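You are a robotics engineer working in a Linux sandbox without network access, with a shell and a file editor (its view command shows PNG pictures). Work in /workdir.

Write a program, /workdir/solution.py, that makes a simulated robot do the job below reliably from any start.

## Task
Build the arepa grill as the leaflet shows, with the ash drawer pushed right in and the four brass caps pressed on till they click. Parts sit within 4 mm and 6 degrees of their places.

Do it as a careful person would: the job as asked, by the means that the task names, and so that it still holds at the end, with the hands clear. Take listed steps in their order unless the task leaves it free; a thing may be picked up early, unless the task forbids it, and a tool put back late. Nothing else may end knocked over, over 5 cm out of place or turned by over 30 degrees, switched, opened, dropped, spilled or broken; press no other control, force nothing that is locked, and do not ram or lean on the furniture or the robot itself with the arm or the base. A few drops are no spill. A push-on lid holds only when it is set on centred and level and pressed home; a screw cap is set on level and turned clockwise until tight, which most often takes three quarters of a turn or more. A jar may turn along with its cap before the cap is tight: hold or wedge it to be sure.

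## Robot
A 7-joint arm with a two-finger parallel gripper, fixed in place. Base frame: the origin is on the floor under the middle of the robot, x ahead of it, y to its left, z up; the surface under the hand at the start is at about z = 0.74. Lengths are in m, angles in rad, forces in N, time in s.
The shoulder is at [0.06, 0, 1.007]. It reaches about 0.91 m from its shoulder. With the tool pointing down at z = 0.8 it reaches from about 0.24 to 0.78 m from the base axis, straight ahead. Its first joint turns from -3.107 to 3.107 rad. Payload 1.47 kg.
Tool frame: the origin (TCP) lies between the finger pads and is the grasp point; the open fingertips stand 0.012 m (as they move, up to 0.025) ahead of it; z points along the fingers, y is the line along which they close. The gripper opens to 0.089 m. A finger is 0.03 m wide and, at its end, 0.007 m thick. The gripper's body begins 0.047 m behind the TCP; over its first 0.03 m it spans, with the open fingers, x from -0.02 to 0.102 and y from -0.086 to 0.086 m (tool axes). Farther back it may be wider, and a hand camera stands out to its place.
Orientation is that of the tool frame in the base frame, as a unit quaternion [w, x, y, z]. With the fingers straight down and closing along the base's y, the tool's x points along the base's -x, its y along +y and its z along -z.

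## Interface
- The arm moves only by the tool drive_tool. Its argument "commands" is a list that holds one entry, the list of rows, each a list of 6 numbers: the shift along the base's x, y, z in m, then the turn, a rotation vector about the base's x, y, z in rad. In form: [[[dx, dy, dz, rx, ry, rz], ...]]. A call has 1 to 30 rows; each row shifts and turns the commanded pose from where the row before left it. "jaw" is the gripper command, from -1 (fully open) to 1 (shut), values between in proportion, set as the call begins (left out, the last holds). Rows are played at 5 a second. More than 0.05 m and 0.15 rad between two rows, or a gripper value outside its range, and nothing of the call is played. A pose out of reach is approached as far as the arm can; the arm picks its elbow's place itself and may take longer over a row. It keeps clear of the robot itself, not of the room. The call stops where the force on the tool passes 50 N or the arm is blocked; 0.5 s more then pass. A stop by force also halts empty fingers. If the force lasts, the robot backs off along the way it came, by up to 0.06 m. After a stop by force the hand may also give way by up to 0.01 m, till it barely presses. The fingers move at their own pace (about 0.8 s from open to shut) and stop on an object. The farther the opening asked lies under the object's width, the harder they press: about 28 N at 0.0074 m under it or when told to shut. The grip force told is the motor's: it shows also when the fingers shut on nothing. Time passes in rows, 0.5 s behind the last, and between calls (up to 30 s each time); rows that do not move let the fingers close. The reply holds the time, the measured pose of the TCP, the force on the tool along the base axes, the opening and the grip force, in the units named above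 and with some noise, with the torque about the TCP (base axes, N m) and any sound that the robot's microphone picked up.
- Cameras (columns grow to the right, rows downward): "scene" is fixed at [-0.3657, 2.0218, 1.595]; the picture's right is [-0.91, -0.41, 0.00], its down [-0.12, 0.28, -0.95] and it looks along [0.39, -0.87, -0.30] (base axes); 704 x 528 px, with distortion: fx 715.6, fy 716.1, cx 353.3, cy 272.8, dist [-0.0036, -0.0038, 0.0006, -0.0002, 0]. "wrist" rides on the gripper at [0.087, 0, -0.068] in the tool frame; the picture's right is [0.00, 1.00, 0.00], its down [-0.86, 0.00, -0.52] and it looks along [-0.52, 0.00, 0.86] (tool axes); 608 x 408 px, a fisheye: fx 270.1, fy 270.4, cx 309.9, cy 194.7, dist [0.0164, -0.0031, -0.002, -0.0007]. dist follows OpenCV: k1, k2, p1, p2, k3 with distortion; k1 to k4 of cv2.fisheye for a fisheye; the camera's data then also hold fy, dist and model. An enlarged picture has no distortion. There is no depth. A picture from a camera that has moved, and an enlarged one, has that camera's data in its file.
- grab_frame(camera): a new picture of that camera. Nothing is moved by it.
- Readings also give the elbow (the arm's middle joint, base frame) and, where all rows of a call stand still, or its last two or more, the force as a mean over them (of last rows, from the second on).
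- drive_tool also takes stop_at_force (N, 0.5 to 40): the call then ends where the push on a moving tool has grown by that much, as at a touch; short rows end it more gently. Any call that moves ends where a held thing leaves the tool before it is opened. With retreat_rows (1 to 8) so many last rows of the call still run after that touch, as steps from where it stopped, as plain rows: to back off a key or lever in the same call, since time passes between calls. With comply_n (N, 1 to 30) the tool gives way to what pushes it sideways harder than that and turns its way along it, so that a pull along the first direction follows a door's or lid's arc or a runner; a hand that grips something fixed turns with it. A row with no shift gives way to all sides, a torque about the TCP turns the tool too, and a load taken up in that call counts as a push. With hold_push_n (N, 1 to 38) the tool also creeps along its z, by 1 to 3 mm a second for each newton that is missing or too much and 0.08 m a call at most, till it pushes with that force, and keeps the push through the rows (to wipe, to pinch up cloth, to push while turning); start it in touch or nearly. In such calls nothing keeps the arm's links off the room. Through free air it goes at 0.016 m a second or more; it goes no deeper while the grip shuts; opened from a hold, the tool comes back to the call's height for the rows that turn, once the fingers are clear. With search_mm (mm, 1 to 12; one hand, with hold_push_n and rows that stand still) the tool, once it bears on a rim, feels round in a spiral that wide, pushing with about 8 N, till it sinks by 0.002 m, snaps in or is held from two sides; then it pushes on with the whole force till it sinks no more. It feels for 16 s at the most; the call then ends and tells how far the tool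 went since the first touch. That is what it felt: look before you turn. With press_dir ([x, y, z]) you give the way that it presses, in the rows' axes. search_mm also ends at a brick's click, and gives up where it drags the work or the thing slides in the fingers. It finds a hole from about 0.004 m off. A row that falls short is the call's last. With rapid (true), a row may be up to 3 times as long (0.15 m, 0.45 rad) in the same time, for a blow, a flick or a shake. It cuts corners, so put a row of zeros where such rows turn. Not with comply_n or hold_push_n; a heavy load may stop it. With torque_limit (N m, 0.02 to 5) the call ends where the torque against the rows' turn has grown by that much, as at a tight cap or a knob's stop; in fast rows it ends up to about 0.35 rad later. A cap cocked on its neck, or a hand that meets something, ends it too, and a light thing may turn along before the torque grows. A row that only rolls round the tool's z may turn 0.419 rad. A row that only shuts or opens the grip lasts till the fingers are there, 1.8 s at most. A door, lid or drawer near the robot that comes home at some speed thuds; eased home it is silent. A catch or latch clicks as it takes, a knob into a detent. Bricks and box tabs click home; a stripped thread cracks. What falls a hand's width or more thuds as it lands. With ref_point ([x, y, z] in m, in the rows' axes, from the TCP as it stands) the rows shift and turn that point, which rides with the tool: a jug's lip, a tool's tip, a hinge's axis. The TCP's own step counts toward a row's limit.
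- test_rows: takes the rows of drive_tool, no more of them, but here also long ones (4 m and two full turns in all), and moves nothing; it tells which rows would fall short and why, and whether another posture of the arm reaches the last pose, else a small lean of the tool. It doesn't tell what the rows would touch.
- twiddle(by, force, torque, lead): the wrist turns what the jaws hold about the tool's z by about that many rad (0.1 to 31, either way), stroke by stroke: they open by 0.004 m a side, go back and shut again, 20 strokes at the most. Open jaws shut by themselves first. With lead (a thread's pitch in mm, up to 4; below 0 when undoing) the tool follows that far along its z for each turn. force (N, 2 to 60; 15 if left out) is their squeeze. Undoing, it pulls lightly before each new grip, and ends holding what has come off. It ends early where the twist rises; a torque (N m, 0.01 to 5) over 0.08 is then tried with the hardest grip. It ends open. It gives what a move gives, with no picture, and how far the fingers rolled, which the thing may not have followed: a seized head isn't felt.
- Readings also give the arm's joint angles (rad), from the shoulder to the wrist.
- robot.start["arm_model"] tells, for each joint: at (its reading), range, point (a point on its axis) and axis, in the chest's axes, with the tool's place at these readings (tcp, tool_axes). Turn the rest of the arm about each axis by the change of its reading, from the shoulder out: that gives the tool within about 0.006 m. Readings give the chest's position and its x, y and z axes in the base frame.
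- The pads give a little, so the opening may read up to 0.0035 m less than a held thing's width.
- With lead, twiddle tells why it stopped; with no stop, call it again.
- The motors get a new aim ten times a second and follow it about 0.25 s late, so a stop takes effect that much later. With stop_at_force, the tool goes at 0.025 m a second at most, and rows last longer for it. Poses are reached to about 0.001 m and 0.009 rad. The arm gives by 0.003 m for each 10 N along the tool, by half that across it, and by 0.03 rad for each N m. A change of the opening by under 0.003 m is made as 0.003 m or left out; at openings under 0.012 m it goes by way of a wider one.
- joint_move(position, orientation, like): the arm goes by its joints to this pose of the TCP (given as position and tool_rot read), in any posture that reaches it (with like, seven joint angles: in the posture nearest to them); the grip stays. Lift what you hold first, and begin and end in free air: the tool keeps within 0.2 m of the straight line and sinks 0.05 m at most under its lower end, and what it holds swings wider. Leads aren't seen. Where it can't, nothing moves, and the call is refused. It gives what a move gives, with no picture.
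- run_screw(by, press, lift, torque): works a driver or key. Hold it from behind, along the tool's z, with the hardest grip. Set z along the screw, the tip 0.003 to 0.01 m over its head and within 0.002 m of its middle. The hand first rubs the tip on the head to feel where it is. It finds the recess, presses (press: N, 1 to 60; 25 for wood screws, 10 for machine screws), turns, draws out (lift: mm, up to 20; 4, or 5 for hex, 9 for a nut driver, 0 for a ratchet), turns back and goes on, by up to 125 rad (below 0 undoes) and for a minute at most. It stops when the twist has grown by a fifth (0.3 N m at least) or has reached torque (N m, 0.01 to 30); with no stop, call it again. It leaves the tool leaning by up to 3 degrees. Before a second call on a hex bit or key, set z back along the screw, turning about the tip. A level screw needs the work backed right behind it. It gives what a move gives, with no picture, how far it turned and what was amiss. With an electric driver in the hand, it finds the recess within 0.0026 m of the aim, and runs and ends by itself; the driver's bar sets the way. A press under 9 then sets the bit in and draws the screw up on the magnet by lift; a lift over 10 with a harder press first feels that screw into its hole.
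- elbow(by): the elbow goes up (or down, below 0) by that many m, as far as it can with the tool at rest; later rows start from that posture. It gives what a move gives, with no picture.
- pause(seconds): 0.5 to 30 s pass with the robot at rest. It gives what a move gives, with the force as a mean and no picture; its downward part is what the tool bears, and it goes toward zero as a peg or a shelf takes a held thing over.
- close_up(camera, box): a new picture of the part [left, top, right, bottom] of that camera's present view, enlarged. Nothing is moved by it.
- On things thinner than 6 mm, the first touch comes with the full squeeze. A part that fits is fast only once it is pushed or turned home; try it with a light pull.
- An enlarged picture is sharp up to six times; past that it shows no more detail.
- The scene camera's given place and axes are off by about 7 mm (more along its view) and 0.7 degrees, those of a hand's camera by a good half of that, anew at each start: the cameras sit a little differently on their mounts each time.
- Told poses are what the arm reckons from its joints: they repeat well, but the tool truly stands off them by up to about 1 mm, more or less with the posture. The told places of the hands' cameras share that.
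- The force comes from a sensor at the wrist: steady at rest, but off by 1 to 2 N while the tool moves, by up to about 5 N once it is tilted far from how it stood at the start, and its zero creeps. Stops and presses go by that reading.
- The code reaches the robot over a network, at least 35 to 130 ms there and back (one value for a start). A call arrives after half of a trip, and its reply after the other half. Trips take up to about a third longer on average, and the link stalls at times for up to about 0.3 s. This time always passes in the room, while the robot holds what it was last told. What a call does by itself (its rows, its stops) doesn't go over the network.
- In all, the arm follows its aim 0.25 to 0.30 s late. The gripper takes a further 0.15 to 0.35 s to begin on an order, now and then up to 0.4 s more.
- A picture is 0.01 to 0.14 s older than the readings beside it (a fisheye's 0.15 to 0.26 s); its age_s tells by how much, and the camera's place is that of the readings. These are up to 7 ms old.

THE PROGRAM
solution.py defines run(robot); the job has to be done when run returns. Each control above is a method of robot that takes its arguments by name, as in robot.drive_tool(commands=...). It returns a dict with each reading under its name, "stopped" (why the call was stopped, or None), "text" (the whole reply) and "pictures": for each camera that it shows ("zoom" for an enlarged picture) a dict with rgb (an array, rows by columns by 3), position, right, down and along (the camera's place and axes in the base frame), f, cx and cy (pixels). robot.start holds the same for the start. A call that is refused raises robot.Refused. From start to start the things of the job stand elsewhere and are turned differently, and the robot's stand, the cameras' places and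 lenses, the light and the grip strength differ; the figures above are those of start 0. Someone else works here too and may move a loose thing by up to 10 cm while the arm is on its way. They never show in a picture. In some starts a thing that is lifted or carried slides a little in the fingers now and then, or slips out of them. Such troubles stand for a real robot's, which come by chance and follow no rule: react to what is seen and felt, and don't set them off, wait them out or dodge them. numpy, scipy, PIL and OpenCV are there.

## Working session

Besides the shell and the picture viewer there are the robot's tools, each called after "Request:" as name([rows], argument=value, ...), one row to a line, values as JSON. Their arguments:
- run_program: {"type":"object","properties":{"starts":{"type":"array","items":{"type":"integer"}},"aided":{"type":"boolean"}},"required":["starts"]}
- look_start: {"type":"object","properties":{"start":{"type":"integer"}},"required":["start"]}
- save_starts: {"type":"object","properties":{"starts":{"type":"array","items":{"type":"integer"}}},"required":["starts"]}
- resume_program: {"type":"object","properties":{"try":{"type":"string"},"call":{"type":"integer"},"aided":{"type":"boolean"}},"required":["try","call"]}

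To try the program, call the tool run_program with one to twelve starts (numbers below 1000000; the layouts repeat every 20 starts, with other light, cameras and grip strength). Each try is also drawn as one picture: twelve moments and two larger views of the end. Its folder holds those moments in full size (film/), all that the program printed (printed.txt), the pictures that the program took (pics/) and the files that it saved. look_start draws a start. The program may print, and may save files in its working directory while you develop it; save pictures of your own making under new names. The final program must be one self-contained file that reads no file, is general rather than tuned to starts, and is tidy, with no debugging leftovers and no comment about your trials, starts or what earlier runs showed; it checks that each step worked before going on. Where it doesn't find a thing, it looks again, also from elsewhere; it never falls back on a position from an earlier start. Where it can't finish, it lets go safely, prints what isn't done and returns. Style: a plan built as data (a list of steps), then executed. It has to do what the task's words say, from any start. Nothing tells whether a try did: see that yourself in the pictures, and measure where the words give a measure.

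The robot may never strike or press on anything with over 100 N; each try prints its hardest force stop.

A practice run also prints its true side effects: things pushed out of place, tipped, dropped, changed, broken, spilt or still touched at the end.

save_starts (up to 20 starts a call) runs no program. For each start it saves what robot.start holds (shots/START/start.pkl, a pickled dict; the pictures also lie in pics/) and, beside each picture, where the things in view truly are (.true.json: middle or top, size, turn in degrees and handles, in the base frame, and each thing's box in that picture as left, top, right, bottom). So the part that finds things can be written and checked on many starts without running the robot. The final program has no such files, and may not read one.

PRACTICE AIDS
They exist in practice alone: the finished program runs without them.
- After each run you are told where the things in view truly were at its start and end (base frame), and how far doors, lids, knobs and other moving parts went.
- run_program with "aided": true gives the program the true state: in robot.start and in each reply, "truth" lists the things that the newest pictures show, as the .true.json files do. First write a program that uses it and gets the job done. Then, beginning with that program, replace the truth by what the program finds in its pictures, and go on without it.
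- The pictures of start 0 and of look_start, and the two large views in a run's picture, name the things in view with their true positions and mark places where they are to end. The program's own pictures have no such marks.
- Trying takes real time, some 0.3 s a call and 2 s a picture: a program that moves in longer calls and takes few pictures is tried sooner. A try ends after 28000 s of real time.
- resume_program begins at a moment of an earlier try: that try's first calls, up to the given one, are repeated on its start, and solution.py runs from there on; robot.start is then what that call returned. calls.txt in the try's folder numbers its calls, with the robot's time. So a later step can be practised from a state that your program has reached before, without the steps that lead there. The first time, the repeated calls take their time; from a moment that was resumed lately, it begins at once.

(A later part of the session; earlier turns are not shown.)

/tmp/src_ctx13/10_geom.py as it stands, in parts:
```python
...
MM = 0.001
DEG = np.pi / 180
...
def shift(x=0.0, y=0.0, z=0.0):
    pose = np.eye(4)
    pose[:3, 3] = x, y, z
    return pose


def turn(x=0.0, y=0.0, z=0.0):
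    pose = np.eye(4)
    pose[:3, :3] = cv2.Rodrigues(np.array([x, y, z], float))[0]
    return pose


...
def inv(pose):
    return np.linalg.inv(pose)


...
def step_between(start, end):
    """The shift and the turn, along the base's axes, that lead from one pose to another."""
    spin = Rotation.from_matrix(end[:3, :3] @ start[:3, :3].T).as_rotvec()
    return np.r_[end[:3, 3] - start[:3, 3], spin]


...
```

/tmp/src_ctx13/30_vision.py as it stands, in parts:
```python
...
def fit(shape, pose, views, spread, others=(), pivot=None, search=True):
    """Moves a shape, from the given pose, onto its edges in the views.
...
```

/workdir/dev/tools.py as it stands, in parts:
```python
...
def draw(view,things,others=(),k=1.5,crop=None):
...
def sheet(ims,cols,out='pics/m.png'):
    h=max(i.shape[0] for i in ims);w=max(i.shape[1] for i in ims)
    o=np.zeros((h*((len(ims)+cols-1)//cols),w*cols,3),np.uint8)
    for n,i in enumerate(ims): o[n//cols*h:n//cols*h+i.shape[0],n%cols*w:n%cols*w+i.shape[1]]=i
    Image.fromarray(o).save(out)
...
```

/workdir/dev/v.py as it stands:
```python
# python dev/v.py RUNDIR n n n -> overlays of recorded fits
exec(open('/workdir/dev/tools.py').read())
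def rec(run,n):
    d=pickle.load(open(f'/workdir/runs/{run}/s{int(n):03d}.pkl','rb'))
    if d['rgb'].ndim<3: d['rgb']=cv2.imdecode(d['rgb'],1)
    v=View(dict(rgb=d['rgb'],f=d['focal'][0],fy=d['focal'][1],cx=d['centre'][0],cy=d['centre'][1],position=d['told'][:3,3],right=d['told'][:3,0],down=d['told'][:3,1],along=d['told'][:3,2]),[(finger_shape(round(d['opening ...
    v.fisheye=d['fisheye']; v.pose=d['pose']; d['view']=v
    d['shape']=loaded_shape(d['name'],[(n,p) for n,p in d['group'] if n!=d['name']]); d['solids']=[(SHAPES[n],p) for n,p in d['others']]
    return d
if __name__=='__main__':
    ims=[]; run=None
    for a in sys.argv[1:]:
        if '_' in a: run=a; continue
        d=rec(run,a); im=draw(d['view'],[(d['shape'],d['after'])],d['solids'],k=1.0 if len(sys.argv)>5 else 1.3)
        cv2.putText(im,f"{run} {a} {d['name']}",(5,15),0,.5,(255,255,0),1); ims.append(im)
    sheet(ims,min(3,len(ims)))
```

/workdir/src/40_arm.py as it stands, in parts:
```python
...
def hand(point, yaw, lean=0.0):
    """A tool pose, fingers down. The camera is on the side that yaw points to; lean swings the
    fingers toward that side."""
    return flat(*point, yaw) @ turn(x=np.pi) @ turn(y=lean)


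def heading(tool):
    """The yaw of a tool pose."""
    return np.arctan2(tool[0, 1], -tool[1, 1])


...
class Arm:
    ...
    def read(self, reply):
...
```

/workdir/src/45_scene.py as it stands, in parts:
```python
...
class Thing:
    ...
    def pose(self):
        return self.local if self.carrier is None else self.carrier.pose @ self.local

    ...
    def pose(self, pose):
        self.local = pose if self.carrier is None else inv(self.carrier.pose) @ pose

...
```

```bash
cd /workdir && cat src/37_search.py; cat dev/spy.py
```

```text
# ----------------------------------------------------------------------- parts that have fallen

def resting(name, x=0, y=0):
    """A part's pose, turned by so many degrees, with its middle over the origin and its lowest point on it."""
    shape, pose = SHAPES[name], turn(x * DEG, y * DEG)
    return shift(*-apply(pose, shape.middle)[:2], -apply(pose, shape.corners)[:, 2].min()) @ pose


# The ways in which each part comes to lie on level ground, the handiest first.
RESTS = {name: [resting(name, *angles) for angles in turns] for name, turns in {
    "post": [(0, 90), (0, 0)], "side panel": [(90, 0)], "end panel": [(97.2, 0)], "drawer": [(0, 0)], "grate": [(0, 0)],
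    "bar": [(0, 0)], "cap": [(0, 0), (0, 90), (0, 180)]}.items()}


def level_axes(shape, pose):
    """A frame within a posed shape: at its middle, with the base frame's axes."""
    return inv(pose) @ shift(*apply(pose, shape.middle))


class Overhead(View):
    """A view of the bench, redrawn as if the camera had looked straight down, with the edges, the brass
    and the orange in it that belong neither to the bench's paint nor to a known thing."""

    SIZE, SLANTS = 600, 12

    def __init__(self, view, scene, part):
        def masks(*names):
            return grown(hidden_by(self, [(t.shape, t.pose) for t in scene.named(*names) if t is not part]), 2 * CELL)

        half, focal, eye = self.SIZE / 2, view.focal[0], view.pose[:3, 3]
        places = np.dstack([*(np.mgrid[:self.SIZE, :self.SIZE][::-1] - half) / focal, np.ones((self.SIZE, self.SIZE))])
        places = eye + places * [1, -1, -1] * (eye[2] - scene.height)
        pixels = view.project(places)
        super().__init__(dict(rgb=sample(view.rgb, pixels), f=focal, cx=half, cy=half, position=eye,
                              right=[1, 0, 0], down=[0, -1, 0], along=[0, 0, -1]), [], np.eye(4))
        self.seen = view.shows(pixels) & ~grown(hidden_by(self, view.hand), 2 * CELL) & (values_at(scene.to_clutter, places) > 0)
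        colours = cv2.GaussianBlur(self.rgb.astype(np.float32), (0, 0), 1)
        redness, known = tint(colours, 0, 1), scene.solids(without=[part])
        brass = (tint(colours, 1, 2) - 0.8 * redness > 0.55) & (np.abs(redness - 0.25) < 0.35)
        self.brass = cv2.GaussianBlur((brass & self.seen & ~masks("cap")).astype(np.float32), (0, 0), 5)
        orange = np.where(masks("rack", "holder"), np.interp(redness, [0.4, 0.7], [-1, 0.5]), np.interp(redness, [0.2, 0.5], [-1, 1]))
        self.orange = cv2.GaussianBlur(orange * (self.seen & ~masks("post", *PANELS)), (0, 0), 2)
        painted = shrunk(grown(redness < 0.42 * np.percentile(redness[self.seen], 10), CELL), 5 * CELL)
        slope = (self.slopes[0] + 1j * self.slopes[1]) / (colours.mean(axis=2, keepdims=True) + 25)
        slope = np.sqrt(ndimage.gaussian_filter((slope ** 2).mean(axis=2), 0.8))
        lines = cv2.Canny(*(np.rint(1000 * part).astype(np.int16) for part in (slope.real, slope.imag)), 20, 35, L2gradient=True)
        rows, columns = np.nonzero(self.seen & ~painted & (lines > 0))
        slant = np.angle(slope[rows, columns]) + np.pi / 2
        marks = [np.zeros((1, 4))]
        for thing in known:
            trace = Trace(self, *thing, [other for other in known if other is not thing], fillers=True)
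            marks += [self.marks(trace.pixels + run * trace.tangent, np.angle(trace.tangent @ [1, 1j])) for run in range(-4, 5, 2)]
        new = cKDTree(np.vstack(marks)).query(self.marks(np.column_stack([columns, rows]), slant))[0] > 2.5
        self.gaps = []
        for number in range(self.SLANTS):
            alike = new & (np.abs(wrap(slant - number * np.pi / self.SLANTS, np.pi)) < 14 * DEG)
            empty = np.ones((self.SIZE, self.SIZE), np.uint8)
            empty[rows[alike], columns[alike]] = 0
            self.gaps.append(np.minimum(cv2.distanceTransform(empty, cv2.DIST_L2, 5), 99))
        self.blur = self.field = None

    @staticmethod
    def marks(pixels, slants):
        return np.column_stack([pixels, 2.5 * np.cos(2 * slants), 2.5 * np.sin(2 * slants)])

    def cells(self, x, y, z):
        scale = self.focal[0] / np.minimum(z, -0.01)
        return tuple(np.clip(scale * part + self.SIZE / 2 + 0.5, 0, self.SIZE - 1).astype(int) for part in (y, -x))

    def brass_at(self, points):
        return self.brass[self.cells(*(points - self.pose[:3, 3]).T)]

    def orange_at(self, points, normals):
        """How much orange the flat faces cover, each given by some points on it and by its normal."""
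        sight = points - self.pose[:3, 3, None, None]
        facing = np.abs((unit(sight.mean(axis=2).T) * normals).sum(axis=1))
        return self.orange[self.cells(*sight)].mean(axis=1) * facing

    def edges_at(self, points, along, blur):
        """How much nearer than is usual thereabouts an edge runs to each point, in that point's direction."""
        if blur != self.blur:
            near = [np.exp(-gap ** 2 / (2 * blur ** 2)) for gap in self.gaps]
            self.blur, self.field = blur, np.array([(some - cv2.blur(some, (31, 31))) * self.seen for some in near])
        x, y, z = points - self.pose[:3, 3, None, None].astype(np.float32)
        slant = np.arctan2(along[1] * z - along[2] * y, along[2] * x - along[0] * z)
        return self.field[(np.rint(slant * self.SLANTS / np.pi).astype(int) % self.SLANTS, *self.cells(x, y, z))]


class Hunt:
    """A search for a part that lies more or less in one of its RESTS. A try is the place of the part's
    middle, two tilts and a yaw."""

    def __init__(self, name, rest, overheads, scene):
        shape, view = SHAPES[name], overheads[0]
        self.name, self.overheads, self.scene, self.rng = name, overheads, scene, np.random.default_rng(0)
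        self.blurs = (4, 3, 2.5) if name == "bar" else (4, 2.5, 1.5, 1.2)
        self.middle = apply(rest, shape.middle)
        self.centred = shift(*-self.middle) @ rest
        skin = apply(self.centred, shape.skin(shape.radius / 5))
        self.underside = skin[np.argsort(skin[:, 2] + 3 * MM * self.rng.random(len(skin)))[:40]]
        self.face = self.rng.permutation(skin)[:50]
        size = np.ptp(skin, axis=0) / 2
        tall = size[2] > 2 * size[:2].max()
        traces = [Trace(view, shape, shift(*view.pose[:3, 3] - shape.radius * place) @ self.centred, [])
                  for place in (box(2, 2, (6, 6))[::2] if tall else np.array([[0, 0, 6]]))]
        local, along = (np.vstack(parts) for parts in zip(*((trace.local, trace.along) for trace in traces)))
        few = self.rng.permutation(len(local))[:60]
        self.outline, self.along = apply(self.centred, local[few]), along[few]
        across = self.outline[:, size[:2].argmin()]
        self.one_side = across > (across.min() + across.max()) / 2
        levers = np.maximum(size[1::-1], size[2])
        self.free = np.r_[1, 1, 1, levers > 20 * MM, name != "cap" or abs(rest[2, 2]) < 0.5]
        self.scale = np.r_[1, 1, 1.5, 1.5 / np.maximum(levers, 20 * MM), 1 / np.hypot(*size[:2])] * MM

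    @staticmethod
    def placed(tries, points, shifted=True):
        turned = Rotation.from_euler("xyz", tries[:, 3:]).as_matrix() @ points.T + shifted * tries[:, :3, None]
        return np.moveaxis(turned.astype(np.float32), 1, 0)

    def strewn(self, around, radius, ground, count=5000):
        """Tries round a place, most of them resting on the ground, which is a grid of heights."""
        rng, tries = self.rng, np.zeros((count, 6))
        tries[:, :2] = around + radius * rng.uniform(-1, 1, (count, 2)) * rng.random((count, 1)) ** 0.3
        tries[:, 3:5] = rng.laplace(0, 9 * DEG, (count, 2)) * (rng.random((count, 1)) < 0.7) * self.free[3:5]
        if self.name in PANELS:
            tries[:, 3:5] += rng.uniform(-90 * DEG, 90 * DEG, (count, 2)) * (rng.random((count, 2)) < [0.7, 0.25])
        tries[:, 5] = rng.uniform(-np.pi, np.pi, count) * self.free[5]
        points = np.moveaxis(self.placed(tries, self.underside), 0, -1)
        low, high = ((under - points[..., 2]).max(axis=1) for under in (self.scene.height, values_at(ground, points)))
        tries[:, 2] = low + (high - low) * np.minimum((1.5 if self.name in PANELS else 5) * rng.random(count), 1)
        return tries

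    def merits(self, tries, blur):
        points, along = self.placed(tries, self.outline), self.placed(tries, self.along, shifted=False)
        values = np.mean([view.edges_at(points, along, blur) for view in self.overheads], axis=0)
        one, other = values[:, self.one_side].mean(axis=1), values[:, ~self.one_side].mean(axis=1)
        merits = (one + other) / 2 - np.abs(one - other) / 4
        if self.name == "cap":
            merits = (merits + np.mean([view.brass_at(tries[:, :3]) for view in self.overheads], axis=0)) / 2
        if self.name in PANELS:
            face, normals = self.placed(tries, self.face), Rotation.from_euler("xyz", tries[:, 3:]).apply([0, 0, 1])
            merits = (merits + np.mean([view.orange_at(face, normals) for view in self.overheads], axis=0)) / 2
        sunk = self.scene.height - self.placed(tries, self.underside)[2].min(axis=1)
        return merits * (values_at(self.scene.to_edge, tries) > -10 * MM) * (sunk < 4 * MM)

    def own_merit(self):
        """The merit of the very pose that was given as the rest."""
        return self.merits(np.r_[self.middle, 0, 0, 0][None], self.blurs[-1])[0]

    def best(self, around, radius, ground):
        """The likeliest poses, as (merit, pose) pairs."""
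        batches = [self.strewn(around, radius, ground) for _ in range(30)]
        for blur in np.repeat(self.blurs, 3):
            merits = np.concatenate([self.merits(batch, blur) for batch in batches])
            tries = np.vstack(batches)
            chosen = best_apart(tries / self.scale, merits, 14, int(15 * blur + 10), 4000)
            seeds, size = tries[chosen], (50, len(chosen), 6)
            steps = [self.rng.standard_normal(size) * self.rng.choice([0, 0.6, 1.5], size) for _ in range(4)]
            reversed_seeds = seeds * [1, 1, 1, -1, -1, 1] + [0, 0, 0, 0, 0, np.pi * self.free[5]]
            batches = [seeds, reversed_seeds, *(np.vstack(seeds + blur * self.free * self.scale * step) for step in steps)]
        seeds = np.vstack([seeds[:8], reversed_seeds[:2]])
        return [(merit, flat(*seed[:3], seed[5]) @ turn(y=seed[4]) @ turn(x=seed[3]) @ self.centred)
                for merit, seed in zip(self.merits(seeds, blur), seeds)]


# merit: how much of what is new in the views it accounts for. hint: the pose from which it was fitted.
Find = namedtuple("Find", "merit support pose hint fitter")


class Finder:
    """Looks for a part that has gone astray, among the known things of a scene."""

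    def __init__(self, scene, part):
        self.scene, self.part, self.name, self.shape = scene, part, part.name, part.shape
        self.known, self.ground = scene.solids(without=[part]), scene.relief([part]) + scene.height
        self.twins = [other.pose for other in scene.named(part.name) if other is not part]

    def judged(self, pose, views, spread, pivot, doubt=0.0):
        """A fit's support and pose. One in which the part would float, sink into something, or be mostly
        hidden, counts for less."""
        pose, support, samples = fit(self.shape, pose, views, spread, self.known, pivot)
        support *= min(samples / (1 + 0.4 * sum(len(Trace(view, self.shape, pose, []).local) for view in views)), 1)
        for middle in (apply(inv(twin) @ pose, [self.shape.middle]) for twin in self.twins):
            if np.linalg.norm(middle - self.shape.middle) < 9 * MM or self.shape.distance(middle)[0] < 1 * MM:
                return 0.0, pose
        gap = abs(self.scene.gaps(apply(pose, self.shape.skin(3 * MM)), self.known).min())
        return support - doubt - np.interp(gap, [2 * MM, 6 * MM], [0, 0.15]), pose

    def fit_in_place(self, pose, views):
        return self.judged(pose, views, np.repeat([0.8 * MM, 0.4 * DEG], 3), shift(*self.shape.middle))

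    def fit_fallen(self, pose, views):
        """The part lying level on the ground, unless it plainly fits better otherwise."""
        shape, spans = self.shape, np.var(self.shape.corners, axis=0)
        turns = np.minimum(2.5 * MM / np.sqrt(spans.sum() - spans), 16 * DEG) * [1, self.name != "bar", self.name != "cap"]
        _, pose = free = self.judged(pose, views, np.r_[np.full(3, 3.5 * MM), turns], shift(*shape.middle), doubt=0.08)
        askew = min((pose @ inv(rest) for rest in RESTS[self.name]), key=tilt_of)
        height = np.percentile(values_at(self.ground, apply(pose, shape.skin(shape.radius / 5))), 70)
        if tilt_of(askew) > 20 * DEG or abs(height - askew[2, 3]) > 25 * MM:
            return free
        level = flat(*apply(pose, shape.middle)[:2], height, yaw_of(askew)) @ inv(askew) @ pose
        level = self.judged(level, views, [3 * MM, 3 * MM, 0.5 * MM, 0, 0, 2 * DEG], level_axes(shape, level))
        return max(level, free, key=lambda pair: pair[0])

    def likeliest(self, views, around, guesses):
        """The likely finds in views from three sides, be they round a place or at guessed poses: a list
        of them for each of the likeliest places."""
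        overheads, finds, places = [Overhead(view, self.scene, self.part) for view in views], [], []
        for rest in RESTS[self.name]:
            for merit, hint in Hunt(self.name, rest, overheads, self.scene).best(around, 0.17, self.ground):
                finds.append(Find(merit, *self.fit_fallen(hint, views), hint, self.fit_fallen))
        for hint, fitter in itertools.product(guesses, (self.fit_in_place, self.fit_fallen)):
            support, pose = fitter(hint, views)
            finds.append(Find(Hunt(self.name, pose, overheads, self.scene).own_merit(), support, pose, hint, fitter))
        for find in sorted(finds, key=lambda find: -find.merit - find.support):
            near = [place for place in places if np.linalg.norm(apply(find.pose - place[0].pose, self.shape.middle)) < 30 * MM]
            if near:
                near[0].append(find)
            elif find.merit + find.support > 0.5:
                places.append([find])
        return places[:3]

    def surest(self, finds, views):
        """The find, among those at one place, that close views bear out best, taken together and one by one."""
        def mended(support, pose):
            alone = [fit(self.shape, pose, [view], np.repeat([1 * MM, 0], 3), self.known).support for view in views]
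            return finds[0]._replace(support=(support + np.mean(alone)) / 2 * (support > 0.2), pose=pose)

        fits = [find.fitter(find.pose, views) for find in finds] + [find.fitter(find.hint, views) for find in finds[:3]]
        fits = sorted(fits, key=lambda pair: -pair[0])[:12]
        return max(itertools.starmap(mended, fits), key=lambda find: find.support)

# ---- development only: logging
import pickle as _pk, time as _time
_T0=_time.time()
_S={'step':0,'n':0,'robot':None,'fits':[],'calls':0,'clock':0,'truth':None}
def _f(a,k=1000,d=1): return '['+' '.join(f'{x*k:.{d}f}' for x in a)+']'
_read0=Arm.read
def _read(self,reply):
    _read0(self,reply); _S['clock']=reply.get('clock',0)
    extra={k:v for k,v in reply.items() if 'sound' in k or 'heard' in k}
    if reply.get('stopped') or extra or 'out of reach' in reply['text']:
        print(f"    c{_S['calls']} t{_S['clock']:.0f} at {_f(reply['position'])} F{_f(self.force,1)} w{self.opening*1000:.1f} {'touch' if 'as much as was asked' in (reply.get('stopped') or '') else reply.get('stopped')} {extra or ''}",'OUT OF REACH' if 'out of reach' in reply['text'] else '')
    new={k for k in set(reply)-_S.setdefault('keys',set(reply)) if not k.startswith(('stopped in','mean','joints all'))}
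    if new: print('    new keys',{k:reply[k] for k in new if k!='pictures'}); _S['keys']|=new
Arm.read=_read
class _Robot:
    def __init__(s,r): s._r=r; s.start=r.start; s.Refused=r.Refused
    def __getattr__(s,n):
        f=getattr(s._r,n)
        def g(**k):
            _S['calls']+=1; r=f(**k)
            if 'truth' in r: _S['truth']=r['truth']
            for w in ('click','thud','crack','heard','sound'):
                if w in r['text'].lower(): print(f"    c{_S['calls']} SOUND",[l for l in r['text'].splitlines() if w in l.lower()]); break
            open('texts.txt','a').write(f"--{_S['calls']} {n} { {a:b for a,b in k.items() if a!='commands'} }\n{r['text']}\n")
            return r
        return g
_sight0=Builder.sight
def _sight(self,thing,view,spread,pivot=None,**k):
    before=thing.pose; rs=[]
    global fit
    f0=fit
    def f1(*a,**kk):
        r=f0(*a,**kk); rs.append(r); return r
    fit=f1
    try: ok=_sight0(self,thing,view,spread,pivot,**k)
    finally: fit=f0
    r=min(rs,key=lambda r:np.abs(r.pose-thing.pose).sum()) if ok else max(rs,key=lambda r:r.support)
    P=np.eye(4) if pivot is None else pivot
    d=step_between(np.eye(4),inv(before@P)@r.pose@P); _S['n']+=1
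    tr=''
    if _S['truth']:
        c=apply(r.pose,thing.shape.middle); key={'side panel':'notched','end panel':'ledged'}.get(thing.name,thing.name)
        ts=[t for t in _S['truth'] if key in t['name']]
        if ts:
            t=min(ts,key=lambda t:np.linalg.norm(c-t['centre'])); tr=f" vs truth {_f(c-t['centre'])} yaw {wrap(yaw_of(r.pose)/DEG-t['yaw'],90):.1f} tilt {t['tilt']}"
            if thing is self.held: tr+=f" slid {_f(self.arm.pose[:3,:3].T@(t['centre']-apply(self.arm.pose@inv(self.held_by.pose),thing.shape.middle)))}"
    print(f"  s{_S['n']} c{_S['calls']} {thing.name}{' (held)' if thing is self.held else ''} sup {'>'.join('%.2f'%x.support for x in rs)}/{r.samples}{'' if ok else ' UNSEEN'} d{_f(d[:3])}{_f(d[3:],1/DEG)}{tr}")
    _pk.dump(dict(name=thing.name,rgb=cv2.imencode('.jpg',view.rgb,[1,97])[1],focal=view.focal,centre=view.centre,fisheye=view.fisheye,pose=view.pose,told=view.told,tool=self.arm.pose,opening=self.arm.opening,
        before=before,after=r.pose,spread=spread,pivot=pivot,group=[(t.name,inv(thing.pose)@t.pose) for t in self.scene.group(thing)],
        others=[(t.name,t.pose) for t in self.scene.things if t not in self.scene.group(thing)]),open(f"s{_S['n']:03d}.pkl",'wb'))
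    return ok
Builder.sight=_sight
def _wrap(cls,name,show):
    f=getattr(cls,name)
    def g(self,*a,**k):
        show(self,*a); return f(self,*a,**k)
    setattr(cls,name,g)
_wrap(Builder,'take',lambda s,p,g:print(f"  take {p.name} {_f(p.pose[:3,3])} cost {g.cost:.1f} lean {180-tilt_of(p.pose@g.entry)/DEG:.0f} w {g.width*1e3:.0f} stretch {stretch(p.pose@g.entry):.3f} roll {wrist_roll(p.pose@g.entry)/DEG:.0f}"))
_sw0=Builder.sight_swing
def _sw(s):
    try: _sw0(s)
    finally: print(f"  swing: tilt {tilt_of(s.held.pose)/DEG:.0f} tool lean {180-tilt_of(s.arm.pose)/DEG:.0f} w{s.arm.opening*1000:.1f}")
Builder.sight_swing=_sw
_wrap(Builder,'square_up',lambda s:print(f"  square up c{_S['calls']}"))
_wrap(Builder,'shove',lambda s,p:print(f"  shove {p.name} c{_S['calls']} caution {s.scene.caution:.2f}"))
_wrap(Builder,'drag',lambda s,k,r:print(f"  drag {k} {len(r)} from {_f(r[0][:2,3])} {yaw_of(r[0])/DEG:.0f} to {_f(r[-1][:2,3])} {yaw_of(r[-1])/DEG:.0f}"))
_wrap(Builder,'let_go',lambda s,*a:print(f"  let go at {_f((inv(s.base.pose)@s.held.pose)[:3,3])} F{_f(s.arm.force,1)} w{s.arm.opening*1000:.1f}"))
_push0=Builder.push
def _push(self,c,w,r,f,done):
    def d(s): print(f"  push short {s*1000:.1f} F{_f(self.arm.force,1)} {self.arm.sounds}"); return done(s)
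    return _push0(self,c,w,r,f,d)
Builder.push=_push
_wrap(Builder,'place_base',lambda s:print(f"  height {s.scene.height:.4f} mount {_f(s.arm.mount_error[:3,3])}"))
def _dump(b,**more):
    T=b.scene.things
    _pk.dump(dict(height=b.scene.height,err=b.arm.mount_error,things=[(t.name,t.pose,None if t.carrier is None else 'arm' if t.carrier is b.arm else T.index(t.carrier)) for t in T],
        fitted=[T.index(t) for t in b.fitted],step=_S['step'],edge=b.scene.to_edge.astype(np.float16),clutter=b.scene.to_clutter.astype(np.float16),
        held=b.held and (T.index(b.held),tuple(b.held_by),b.taken_from,b.seat),part=b.part in T and T.index(b.part),**more),open(f"state_{_S['calls']:04d}.pkl",'wb'))
def _keep(b,v):
    return dict(rgb=cv2.imencode('.jpg',v.rgb,[1,97])[1],focal=v.focal,centre=v.centre,fisheye=v.fisheye,pose=v.pose,told=v.told,tool=b.arm.pose,opening=b.arm.opening,truth=_S['truth'])
_hunt0=Builder.hunt
def _hunt(b,part,guesses=()):
    _dump(b); T=b.scene.things; P=part.pose; call=_S['calls']; print(f"  HUNT {part.name} c{call} t{_S['clock']:.0f} from {_f(part.middle(),d=0)}")
    things=[(t.name,t.pose,T.index(t.carrier) if t.carrier in T else None) for t in T if t is not part]; vs=[]; log=[]
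    f0,f2,v0=Finder.fit_fallen,Finder.fit_in_place,b.arm.view
    def logged(f,k):
        def g(self,*a):
            r=f(self,*a); log.append((len(vs),Fit(r[1],r[0],k))); return r
        return g
    def v1(p):
        v=v0(p); vs.append(_keep(b,v)); return v
    Finder.fit_fallen,Finder.fit_in_place,b.arm.view=logged(f0,''),logged(f2,'*'),v1; found=None
    try: _hunt0(b,part,guesses); found=part.pose
    finally:
        Finder.fit_fallen,Finder.fit_in_place=f0,f2; del b.arm.view; true=None
        for n in sorted({n for n,_ in log}):
            rs=sorted((r for m,r in log if m==n),key=lambda r:-r.support); rs=[r for i,r in enumerate(rs) if all(apart(r.pose,q.pose)[0]>.006 or r.pose[:3,2]@q.pose[:3,2]<.9 for q in rs[:i])][:3]
            print(f"    views {n}:",' | '.join(f"{r.support:.2f}{r.samples} {_f(apply(r.pose,part.shape.middle)-[0,0,b.scene.height],d=0)} t{tilt_of(r.pose)/DEG:.0f}" for r in rs))
        key={'side panel':'notched','end panel':'ledged'}.get(part.name,part.name); ts=[t for v in vs for t in v['truth'] or [] if key in t['name']]
        if ts and found is not None:
            true=min(ts[::-1],key=lambda t:np.linalg.norm(part.middle()-t['centre'])); print(f"    vs truth {_f(part.middle()-true['centre'])} tilt {true['tilt']}")
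        _pk.dump(dict(views=vs[:12],name=part.name,pose=P,true=true,found=found,guesses=list(guesses),height=b.scene.height,things=things,edge=b.scene.to_edge.astype(np.float16),clutter=b.scene.to_clutter.astype(np.float16)),open(f'fall{call:04d}.pkl','wb'))
Builder.hunt=_hunt
_wrap(Builder,'shift_part',lambda s,p,m:print(f"  shift {p.name} tilt {tilt_of(p.pose)/DEG:.0f} to {_f(m.spot[:3,3],d=0)} tilt {tilt_of(m.spot)/DEG:.0f} drop {(m.release-m.spot)[2,3]*1e3:.0f} lean {180-tilt_of(p.pose@m.grip.pose)/DEG:.0f}>{180-tilt_of(m.release@m.grip.pose)/DEG:.0f} cpu{_time.process_time():.0f}"))
def _titled(step):
    def g(b,*a):
        print(f"== {step.title} c{_S['calls']} t{_S['clock']:.0f} cpu{_time.process_time():.0f} real{_time.time()-_T0:.0f} rss{__import__('resource').getrusage(0).ru_maxrss>>10}")
        _S['step']=_TITLES.index(step.title); _dump(b)
        return getattr(b,step.action.__name__)(*a)
    return step._replace(action=g)
_TITLES=[s.title for s in PLAN]
_el0=Arm.lift_elbow
_rd1=Arm.read
def _rd(self,r): _rd1(self,r); _S['J']=np.array(r['joint angles'])
Arm.read=_rd
def _el(self):
    c,t,J=_S['calls'],_S['clock'],_S['J']; _el0(self)
    if _S['calls']>c: print(f"  elbow c{c} {_S['clock']-t:.1f}s {_f(J,1/DEG,0)} > {_f(_S['J'],1/DEG,0)}")
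Arm.lift_elbow=_el
_wrap(Builder,'unfold',lambda s:print(f"  unfold c{_S['calls']}"))
PLAN=[_titled(s) for s in PLAN]
_run0=run
def run(robot):
    _run0(_Robot(robot)); print(" "*2600+f"END c{_S['calls']} t{_S['clock']:.0f} cpu{_time.process_time():.0f} real{_time.time()-_T0:.0f} rss{__import__('resource').getrusage(0).ru_maxrss>>10}")
```

```bash
cd /workdir && cat > dev/n1.py <<'E'
exec(open('/workdir/dev/v.py').read().split("if __name__")[0])
run,n=sys.argv[1],sys.argv[2]
d=rec(run,n); v=d['view']; last=d['before']; sh=d['shape']
plumb=inv(last)@hand(d['tool'][:3,3],heading(d['tool']))
R=[]
for sag in (0,10,20):
  for a in range(-60,61,10):
    st=shift(z=-sag*MM)@last@plumb@turn(y=a*DEG)@inv(plumb)
    f=fit(sh,st,[v],np.array([3*MM,.7*MM,4*MM,.7*DEG,3*DEG,.7*DEG]),d['solids'],plumb)
    e=step_between(np.eye(4),inv(last@plumb)@f.pose@plumb)
    R.append((f.support,f.samples,sag,a,e,f.pose))
R.sort(key=lambda r:-r[0])
for r in R[:10]: print(f"{r[0]:.2f} {r[1]} start {r[2]} {r[3]}",(r[4][:3]*1e3).round(1),(r[4][3:]/DEG).round(1))
sheet([draw(v,[(sh,r[5])],d['solids'],k=1.3) for r in R[:2]],2)
E
OMP_NUM_THREADS=1 python dev/n1.py 024_start171 64
```

```text
0.86 128 start 20 20 [ 4.5 -0.2 31.6] [-2.8 18.   1.7]
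0.78 115 start 20 10 [ 1.   0.1 27.8] [-2.6 11.2  1. ]
0.73 103 start 10 10 [-0.5 -0.  19.4] [-1.9  6.8  1. ]
0.72 76 start 20 0 [-3.   0.  21.6] [-2.1  0.2  0.8]
0.63 106 start 0 10 [-1.3 -0.4  3.4] [-0.5  4.   1.3]
0.61 95 start 10 0 [ 0.9 -0.   3.2] [-0.2  2.7  1. ]
0.61 65 start 20 -10 [ 0.4  0.  20.3] [-1.9 -8.7  0.5]
0.58 94 start 0 0 [-0.3  0.   1.8] [-0.2  1.3  0.9]
0.57 63 start 20 -20 [ 2.8 -0.  22. ] [ -1.6 -17.5   0.3]
0.55 106 start 0 50 [4.  0.  4.7] [-0.7 44.3 -1.2]
```

View /workdir/pics/m.png

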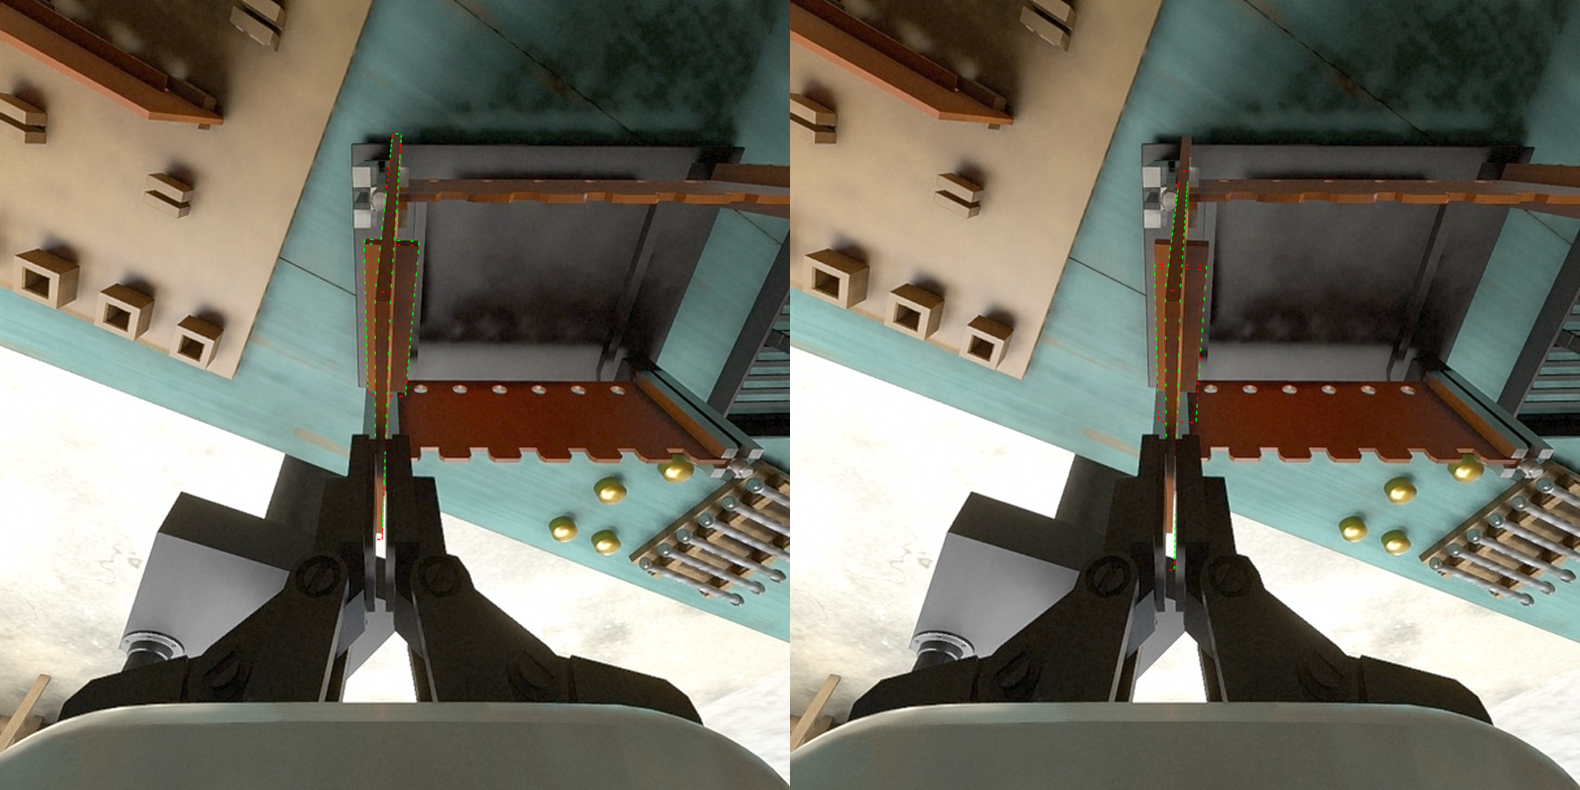

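```bash
cd /workdir
python - <<'E'
import re,glob,numpy as np,collections
S=collections.defaultdict(list); N=collections.Counter()
for f in sorted(glob.glob('/workdir/runs/0*/printed.txt')):
    for l in open(f):
        m=re.search(r's(\d+) c\d+ (.*) \(held\) sup ([\d.>]+).* tilt (\d+) slid \[(.*?)\]',l)
        if m:
            v=np.array(m[5].split(),float); N[m[2]]+=1
            if np.linalg.norm(v)>5 and np.linalg.norm(v)<80: S[m[2]].append((f[14:-12].replace('_start','.'),m[1],v.round().astype(int).tolist(),m[4]))
for k in N: print(k,N[k],S[k])
E
sed -n '/== post 4/,/== side panel 1/p' runs/024_start160/printed.txt | cut -c1-200
```

```text
post 258 [('015.21', '78', [0, 0, 16], '0'), ('017.79', '52', [0, -13, 36], '16'), ('017.79', '53', [0, -12, 36], '16'), ('017.79', '54', [0, -13, 36], '16'), ('017.79', '55', [0, -12, 36], '16'), ('020.120', '44', [-1, 0, 9], '0'), ('020.120', '48', [1, 0, 17], '0'), ('020.120', '50', [0, 0, 17], '0'), ('020.122', '35', [1, 0, 18], '0'), ('020.122', '37', [0, 0, 19], '1')]
side panel 130 [('014.29', '72', [2, 1, 10], '11'), ('014.29', '74', [12, 0, 13], '29'), ('014.29', '76', [18, 0, 14], '39'), ('014.29', '78', [21, 0, 13], '47'), ('014.38', '69', [-3, 1, 16], '10'), ('014.38', '71', [7, 1, 25], '29'), ('014.38', '73', [17, 1, 29], '29'), ('014.38', '75', [22, 1, 30], '33'), ('015.22', '72', [-3, 0, 4], '1'), ('015.36', '81', [0, 0, 8], '2'), ('017.69', '55', [-3, 1, 4], '2'), ('020.122', '52', [-1, 0, 28], '1'), ('020.124', '47', [9, 0, -5], '45'), ('020.128', '70', [-9, 1, -8], '44'), ('020.128', '71', [-8, 1, -8], '45'), ('020.128', '72', [-9, 1, -8], '45'), ('020.128', '73', [-9, 2, -8], '45'), ('020.129', '70', [-5, 0, -11], '32'), ('022.120', '2', [4, -1, -4], '24'), ('022.120', '3', [4, 0, -5], '1'), ('023.143', '58',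 [-4, 4, 0], '18'), ('023.147', '49', [8, -10, 7], '19'), ('023.147', '50', [10, -10, 7], '12'), ('023.147', '51', [10, -10, 7], '12'), ('023.149', '50', [8, 0, 4], '12'), ('023.149', '51', [9, 0, 4], '1'), ('023.153', '73', [-9, 0, 3], '13'), ('023.153', '74', [-9, 0, 4], '0'), ('023.155', '61', [-8, 1, 3], '12'), ('023.155', '62', [-9, 0, 4], '1'), ('023.158', '67', [-11, 4, -6], '18'), ('023.158', '68', [-9, 4, -4], '3')]
end panel 77 [('015.29', '45', [-4, 0, 6], '0'), ('023.146', '93', [0, 0, 5], '6')]
drawer 32 []
grate 27 [('015.38', '120', [0, 0, 6], '0'), ('016.42', '103', [0, 1, 6], '0')]
bar 123 [('014.23', '91', [-1, -30, 30], '11'), ('014.25', '103', [1, -29, 31], '11'), ('014.26', '95', [1, -29, 30], '11'), ('014.30', '103', [0, -30, 30], '11'), ('014.31', '97', [-1, -32, 31], '11'), ('015.21', '137', [1, -29, 30], '11'), ('015.22', '122', [0, -30, 30], '11'), ('015.27', '109', [0, -29, 31], '11'), ('015.32', '95', [1, -32, 30], '11'), ('015.35', '115', [0, -30, 30], '11'), ('015.36', '133', [2, -29, 31], '11'), ('017.60', '114', [3, -30, 30], '101'), ('017.65', '129', [0, -29, 30], '11'), ('017.71', '132', [1, -31, 30], '11'), ('017.73', '128', [-9, -31, 30], '11'), ('017.78', '118', [4, 0, -9], '11'), ('017.78', '122', [-10, -32, 29], '11')]
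== post 4 of 4 c164 t309 cpu34 real444 rss289
  take post [434.3 390.7 752.1] cost 0.0 lean 0 w 22 stretch 0.475 roll -44
  s52 c166 post sup 0.94/549 d[1.0 0.1 0.5][-0.0 -0.1 -0.1]
    c170 t322 at [444.6 380.4 896.4] F[-4.1 -1.8 1.2] w8.1 stopped in row 6: the force on the tool passed its limit at 51 N (the readings are from after the stop); the commanded pose is now the measur
    new keys {'stops so far': '1, the hardest at 51 N'}
post 4 of 4: the arm was stopped on its way
  HUNT post c171 t324 from [442 381 855]
  unfold c171
    views 3: 0.66* [435 391 73] t0 | 0.49 [435 391 85] t180 | 0.44 [436 390 73] t179
    views 6: 0.83* [435 391 73] t0 | 0.66 [435 391 85] t180 | 0.60 [435 391 76] t180
== post 4 of 4 c186 t359 cpu56 real525 rss465
  take post [435.0 390.9 752.1] cost 0.0 lean 0 w 22 stretch 0.475 roll -44
  s53 c189 post sup 0.82/530 d[0.5 0.5 0.3][-0.0 -0.0 -0.3]
  s54 c197 post (held) sup 0.91/219 d[-0.3 -0.0 0.2][0.4 -0.4 -0.0]
  s55 c197 base sup 0.74/197 d[0.5 -1.1 -0.0][0.0 0.0 -0.2]
    c201 t398 at [560.5 -106.3 857.5] F[-0.3 0.3 0.6] w22.1 touch  
  let go at [104.9 -70.0 14.2] F[-0.3 0.3 0.6] w22.1
  s56 c204 post sup 0.91/550 d[0.4 -0.4 0.3][-0.1 -0.1 0.1]
== side panel 1 of 2 c204 t401 cpu57 real581 rss465
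```

```bash
cd /workdir && sed -n '/== post 1/,/== post 2/p;/== side panel 1/,$p' runs/024_start168/printed.txt | cut -c1-190 | grep -v SOUND
```

```text
== post 1 of 4 c170 t328 cpu45 real444 rss284
  take post [383.9 77.9 751.8] cost 0.0 lean 0 w 22 stretch 0.274 roll 14
  s47 c173 post sup 0.94/522 d[0.2 -0.2 0.4][-0.0 0.1 -0.0]
  s48 c179 post (held) sup 0.36>0.35>0.39>0.41/216 UNSEEN d[-5.9 0.2 7.6][-0.3 1.0 0.1]
  s49 c179 post (held) sup 0.42/220 UNSEEN d[-0.7 0.1 8.9][-0.0 0.8 0.2]
  s50 c179 post (held) sup 0.40/221 UNSEEN d[-0.2 0.0 0.9][0.1 -0.0 0.6]
post 1 of 4: the post is not seen in the fingers
== post 1 of 4 c179 t350 cpu46 real475 rss284
  s51 c181 post (held) sup 0.38>0.38>0.39>0.39/220 UNSEEN d[-2.3 -0.1 4.4][-0.1 6.1 0.4]
  s52 c181 post (held) sup 0.47/219 d[-0.6 0.1 8.6][-0.7 1.0 0.0]
  s53 c181 post (held) sup 0.45/216 UNSEEN d[0.3 0.1 -0.2][-0.7 -0.0 -0.2]
  s54 c181 base sup 0.78/294 d[0.3 0.0 -0.0][0.0 0.0 0.0]
  let go at [-103.8 72.7 14.5] F[1.5 -0.6 7.6] w21.9
  s55 c188 post sup 0.31>0.29/555 UNSEEN d[0.7 8.2 0.3][4.9 -1.1 0.0]
  s56 c191 base sup 0.64>0.64/864 d[-0.1 0.2 -0.0][0.0 0.0 -0.0]
post 1 of 4: the post is not seen in its place
  HUNT post c191 t369 from [615 -19 815]
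    views 3: 0.57 [682 -10 25] t105 | 0.49 [693 -7 22] t73 | 0.41 [679 -10 26] t75
    views 6: 0.76 [682 -10 25] t106 | 0.59 [693 -8 22] t74 | 0.52 [682 -10 25] t74
== post 1 of 4 c203 t397 cpu70 real556 rss466
  shift post tilt 106 to [380 -131 751] tilt 90 drop 0 lean 19>35 cpu78
  take post [623.6 -19.7 781.9] cost 4.3 lean 19 w 22 stretch 0.463 roll -11
  s57 c206 post sup 0.89/258 d[-0.0 -0.0 0.2][-0.0 0.0 0.1]
    c212 t437 at [372.0 -82.4 770.8] F[0.1 -0.3 0.4] w21.9 touch  
  let go at [-27.6 -178.9 11.6] F[0.1 -0.3 0.4] w21.9
  s58 c217 post sup 0.81/410 d[-0.9 0.5 0.0][-0.0 -0.0 -0.1]
  take post [378.8 -130.2 750.8] cost 3.8 lean 45 w 22 stretch 0.234 roll 98
  unfold c217
  s59 c222 post sup 0.87/262 d[0.4 0.3 -0.0][-0.0 -0.0 -0.0]
  s60 c227 post (held) sup 0.93/150 d[0.4 0.6 0.6][-0.4 -0.1 -0.1]
  s61 c227 base sup 0.81/318 d[0.4 0.4 -0.0][0.0 0.0 0.1]
    c229 t478 at [619.2 -37.2 833.8] F[-0.4 0.4 0.6] w21.9 touch  
  let go at [-104.9 70.4 14.3] F[-0.4 0.4 0.6] w21.9
  s62 c232 post sup 0.92/237 d[-0.7 -0.1 0.2][0.1 0.1 -0.0]
== post 2 of 4 c232 t481 cpu79 real671 rss466
== side panel 1 of 2 c277 t566 cpu82 real788 rss466
  take side panel [587.4 165.0 749.8] cost 0.0 lean 0 w 3 stretch 0.483 roll -73
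  s75 c280 side panel sup 0.82/133 d[-0.9 -2.4 -0.3][-1.4 -0.0 -0.1]
    c286 t584 at [592.9 129.2 950.5] F[0.1 0.4 0.3] w0.0 stopped in row 6: the held thing left the tool; the commanded pose is now the measured one  
side panel 1 of 2: the arm was stopped on its way
  HUNT side panel c287 t585 from [594 129 911]
    views 3: 0.55 [615 184 62] t25 | 0.47 [615 184 62] t155 | 0.39* [629 -124 81] t0
    views 6: 0.72 [615 184 62] t25 | 0.59 [615 184 62] t155
== side panel 1 of 2 c300 t612 cpu95 real859 rss466
  shove side panel c300 caution 1.00
    c304 t638 at [614.5 80.0 826.5] F[-0.6 1.0 0.2] w0.0 touch  
  HUNT side panel c305 t640 from [614 203 802]
    views 3: 0.64* [616 201 61] t24 | 0.50 [616 201 61] t156 | 0.30* [615 185 62] t24
    views 6: 0.80* [616 200 60] t24 | 0.60 [616 200 60] t156 | 0.34* [615 185 63] t24
  take side panel [597.0 198.4 757.1] cost 7.5 lean 30 w 3 stretch 0.612 roll -66
  s76 c321 side panel sup 0.84/74 d[0.5 -0.3 -0.1][0.0 0.0 -0.0]
side panel 1 of 2: the fingers did not close on the part
  HUNT side panel c328 t695 from [616 200 800]
    views 3: 0.66* [617 201 60] t21 | 0.57 [617 201 62] t159 | 0.32* [630 -124 81] t0
    views 6: 0.80* [616 201 61] t21 | 0.62 [616 201 61] t159
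== side panel 1 of 2 c341 t721 cpu132 real1018 rss466
  take side panel [599.5 198.9 756.6] cost 7.5 lean 28 w 3 stretch 0.599 roll 115
  s77 c344 side panel sup 0.87/229 d[0.8 0.1 0.4][0.0 0.0 0.0]
side panel 1 of 2: the fingers did not close on the part
  HUNT side panel c351 t751 from [617 201 801]
    views 3: 0.58 [616 201 62] t162 | 0.56 [616 201 61] t18 | 0.32* [631 -124 81] t0
    views 6: 0.81* [616 201 62] t18 | 0.68 [616 201 62] t162
== side panel 1 of 2 c364 t781 cpu144 real1095 rss466
  take side panel [601.2 199.1 756.9] cost 7.5 lean 26 w 3 stretch 0.587 roll -64
  s78 c367 side panel sup 0.88/79 d[0.5 -0.5 -0.2][-0.0 0.0 0.0]
side panel 1 of 2: the fingers did not close on the part
  HUNT side panel c372 t806 from [616 200 801]
    views 3: 0.57 [615 202 62] t164 | 0.52 [615 201 61] t16 | 0.33* [630 -124 81] t0
    views 6: 0.78* [615 201 62] t16 | 0.67 [615 201 62] t164
== side panel 1 of 2 c385 t832 cpu157 real1161 rss467
  take side panel [602.5 199.1 756.8] cost 2.7 lean 20 w 19 stretch 0.464 roll 33
  s79 c388 side panel sup 0.82/238 d[0.2 0.0 0.5][-0.0 -0.0 0.0]
    c392 t849 at [618.3 205.5 893.1] F[-0.1 0.5 0.0] w0.0 stopped in row 7: the held thing left the tool; the commanded pose is now the measured one  
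side panel 1 of 2: the side panel slipped out of the fingers
  HUNT side panel c393 t850 from [616 201 832]
    views 3: 0.57 [618 201 63] t20 | 0.55 [618 201 64] t160 | 0.34* [630 -124 81] t0
    views 6: 0.70 [618 201 63] t20 | 0.64 [618 201 63] t160 | 0.32* [618 201 92] t15
== side panel 1 of 2 c406 t876 cpu169 real1217 rss468
  take side panel [602.4 198.0 758.7] cost 6.7 lean 27 w 3 stretch 0.588 roll -67
  s80 c409 side panel sup 0.86/123 d[0.2 -0.4 -0.4][-0.0 -0.0 -0.0]
side panel 1 of 2: the fingers did not close on the part
Not done: side panel 1 of 2, side panel 2 of 2, end panel 1 of 2, end panel 2 of 2, clearing the drawer's lane, drawer 1 of 1, grate 1 of 1, bar 1 of 6, bar 2 of 6, bar 3 of 6, bar 4 of 6, b
                                                                                                                                                                                              
```

```bash
cd /workdir && python - <<'E'
import re
t=open('runs/024_start168/texts.txt').read()
for b in re.split(r'(?m)^--',t)[1:]:
    n=int(b.split()[0])
    if 322<=n<=328 or 345<=n<=351 or 368<=n<=372 or 410<=n<=413 or 179<=n<=188:
        g=lambda k:(re.search(k+r': (.*)',b) or [0,''])[1]
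        print(n,b.split('\n')[0][4:70],g('position'),g('wrist_force'),g('wrist_torque'),'w',g('grip_width'),g('finger_force'))
E
OMP_NUM_THREADS=1 python dev/v.py 024_start168 48 55 76 77 79 024_start160 52
```

```text
179 close_up {'camera': 'wrist', 'box': [186, 107, 447, 381]}    w  
180 drive_tool {} [0.6155, -0.0194, 0.8968] [0.1, 0.4, -1.0] [-0.05, 0.01, -0.01] w 0.0219 27.5
181 close_up {'camera': 'wrist', 'box': [186, 107, 447, 381]}    w  
182 drive_tool {} [0.6162, -0.0198, 0.9069] [0.1, -0.1, -0.9] [0.01, 0.0, 0.0] w 0.0219 28.5
183 drive_tool {} [0.6162, -0.0198, 0.9076] [0.3, -0.1, -0.9] [0.02, 0.02, 0.0] w 0.0219 27.9
184 drive_tool {} [0.6169, -0.0197, 0.9073] [0.3, 0.2, -0.8] [-0.02, 0.02, 0.0] w 0.0219 27.8
185 drive_tool {'stop_at_force': 10} [0.6191, -0.02, 0.8779] [1.5, -0.6, 7.6] [-0.08, 0.1, 0.02] w 0.0219 28.6
186 drive_tool {'jaw': 0.05405405405405406} [0.6192, -0.02, 0.8779] [0.2, 0.2, 0.5] [-0.02, 0.03, 0.0] w 0.0417 0.0
187 drive_tool {} [0.6178, -0.0199, 0.9293] [0.0, -0.1, 0.3] [0.02, 0.01, 0.0] w 0.0417 0.1
188 close_up {'camera': 'wrist', 'box': [264, 127, 354, 237]}    w  
322 drive_tool {} [0.6595, 0.2475, 0.8854] [0.1, 0.7, 0.2] [-0.1, 0.01, 0.04] w 0.0255 0.2
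323 drive_tool {} [0.6594, 0.2483, 0.8863] [0.0, 0.4, 0.0] [-0.06, 0.0, 0.01] w 0.0255 0.2
324 drive_tool {} [0.6588, 0.2471, 0.8863] [0.1, 0.3, 0.1] [-0.04, 0.01, 0.01] w 0.0255 0.0
325 drive_tool {'stop_at_force': 8} [0.6421, 0.2695, 0.8356] [1.5, -0.1, 1.0] [-0.08, -0.06, 0.03] w 0.0261 0.5
326 drive_tool {'jaw': 1.0} [0.645, 0.2699, 0.8355] [8.0, 2.3, -3.2] [0.06, -0.8, 0.02] w 0.0144 28.2
327 drive_tool {'jaw': 0.4144144144144144} [0.646, 0.2694, 0.836] [0.3, 0.5, 0.2] [-0.08, 0.04, 0.04] w 0.0255 0.1
328 drive_tool {} [0.6597, 0.2474, 0.8858] [0.2, 0.4, 0.2] [-0.06, 0.02, 0.02] w 0.0255 0.0
345 drive_tool {} [0.6575, 0.2471, 0.8882] [0.3, 0.1, 0.1] [-0.01, 0.03, 0.02] w 0.0261 0.1
346 drive_tool {} [0.6569, 0.2481, 0.8894] [0.3, 0.4, -0.2] [-0.04, 0.05, 0.03] w 0.0261 0.2
347 drive_tool {} [0.6569, 0.2481, 0.888] [0.1, 0.4, -0.1] [-0.05, 0.02, 0.03] w 0.0261 0.0
348 drive_tool {'stop_at_force': 8} [0.6411, 0.2693, 0.8377] [1.4, 0.5, 0.1] [-0.02, 0.01, 0.04] w 0.0261 0.2
349 drive_tool {'jaw': 1.0} [0.6434, 0.2697, 0.8382] [5.0, 2.0, -1.2] [0.07, -0.39, 0.07] w 0.0111 28.3
350 drive_tool {'jaw': 0.4144144144144144} [0.6431, 0.27, 0.8385] [0.1, 0.3, 0.0] [-0.03, 0.01, 0.01] w 0.0261 0.1
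351 drive_tool {} [0.6575, 0.2468, 0.8892] [0.0, 0.5, -0.1] [-0.07, 0.01, 0.02] w 0.0261 0.1
368 drive_tool {} [0.6527, 0.2469, 0.8903] [-0.2, 0.4, -0.1] [-0.04, -0.02, 0.0] w 0.0255 0.0
369 drive_tool {'stop_at_force': 8} [0.6386, 0.2703, 0.8386] [0.2, 0.2, 0.4] [-0.04, 0.0, 0.02] w 0.0255 0.2
370 drive_tool {'jaw': 1.0} [0.6411, 0.2699, 0.8389] [4.8, 1.6, -1.9] [0.05, -0.35, 0.1] w 0.0096 28.1
371 drive_tool {'jaw': 0.4144144144144144} [0.6408, 0.2694, 0.8388] [0.2, 0.2, 0.0] [-0.02, 0.02, 0.01] w 0.0255 0.1
372 drive_tool {} [0.6525, 0.2475, 0.8909] [0.0, 0.4, -0.1] [-0.05, 0.0, 0.01] w 0.0255 0.0
410 drive_tool {} [0.653, 0.2167, 0.8929] [-0.1, 0.5, 0.1] [-0.07, -0.02, 0.01] w 0.0255 0.0
411 drive_tool {'stop_at_force': 8} [0.6374, 0.2386, 0.8413] [1.1, 0.6, 0.9] [-0.06, -0.02, 0.03] w 0.0261 0.2
412 drive_tool {'jaw': 1.0} [0.6416, 0.2374, 0.8417] [9.2, 1.1, -3.9] [0.02, -0.77, 0.52] w 0.0171 28.3
413 drive_tool {'jaw': 0.4144144144144144} [0.6413, 0.2372, 0.8419] [0.3, 0.3, 0.3] [-0.05, 0.03, 0.02] w 0.0261 0.1
```

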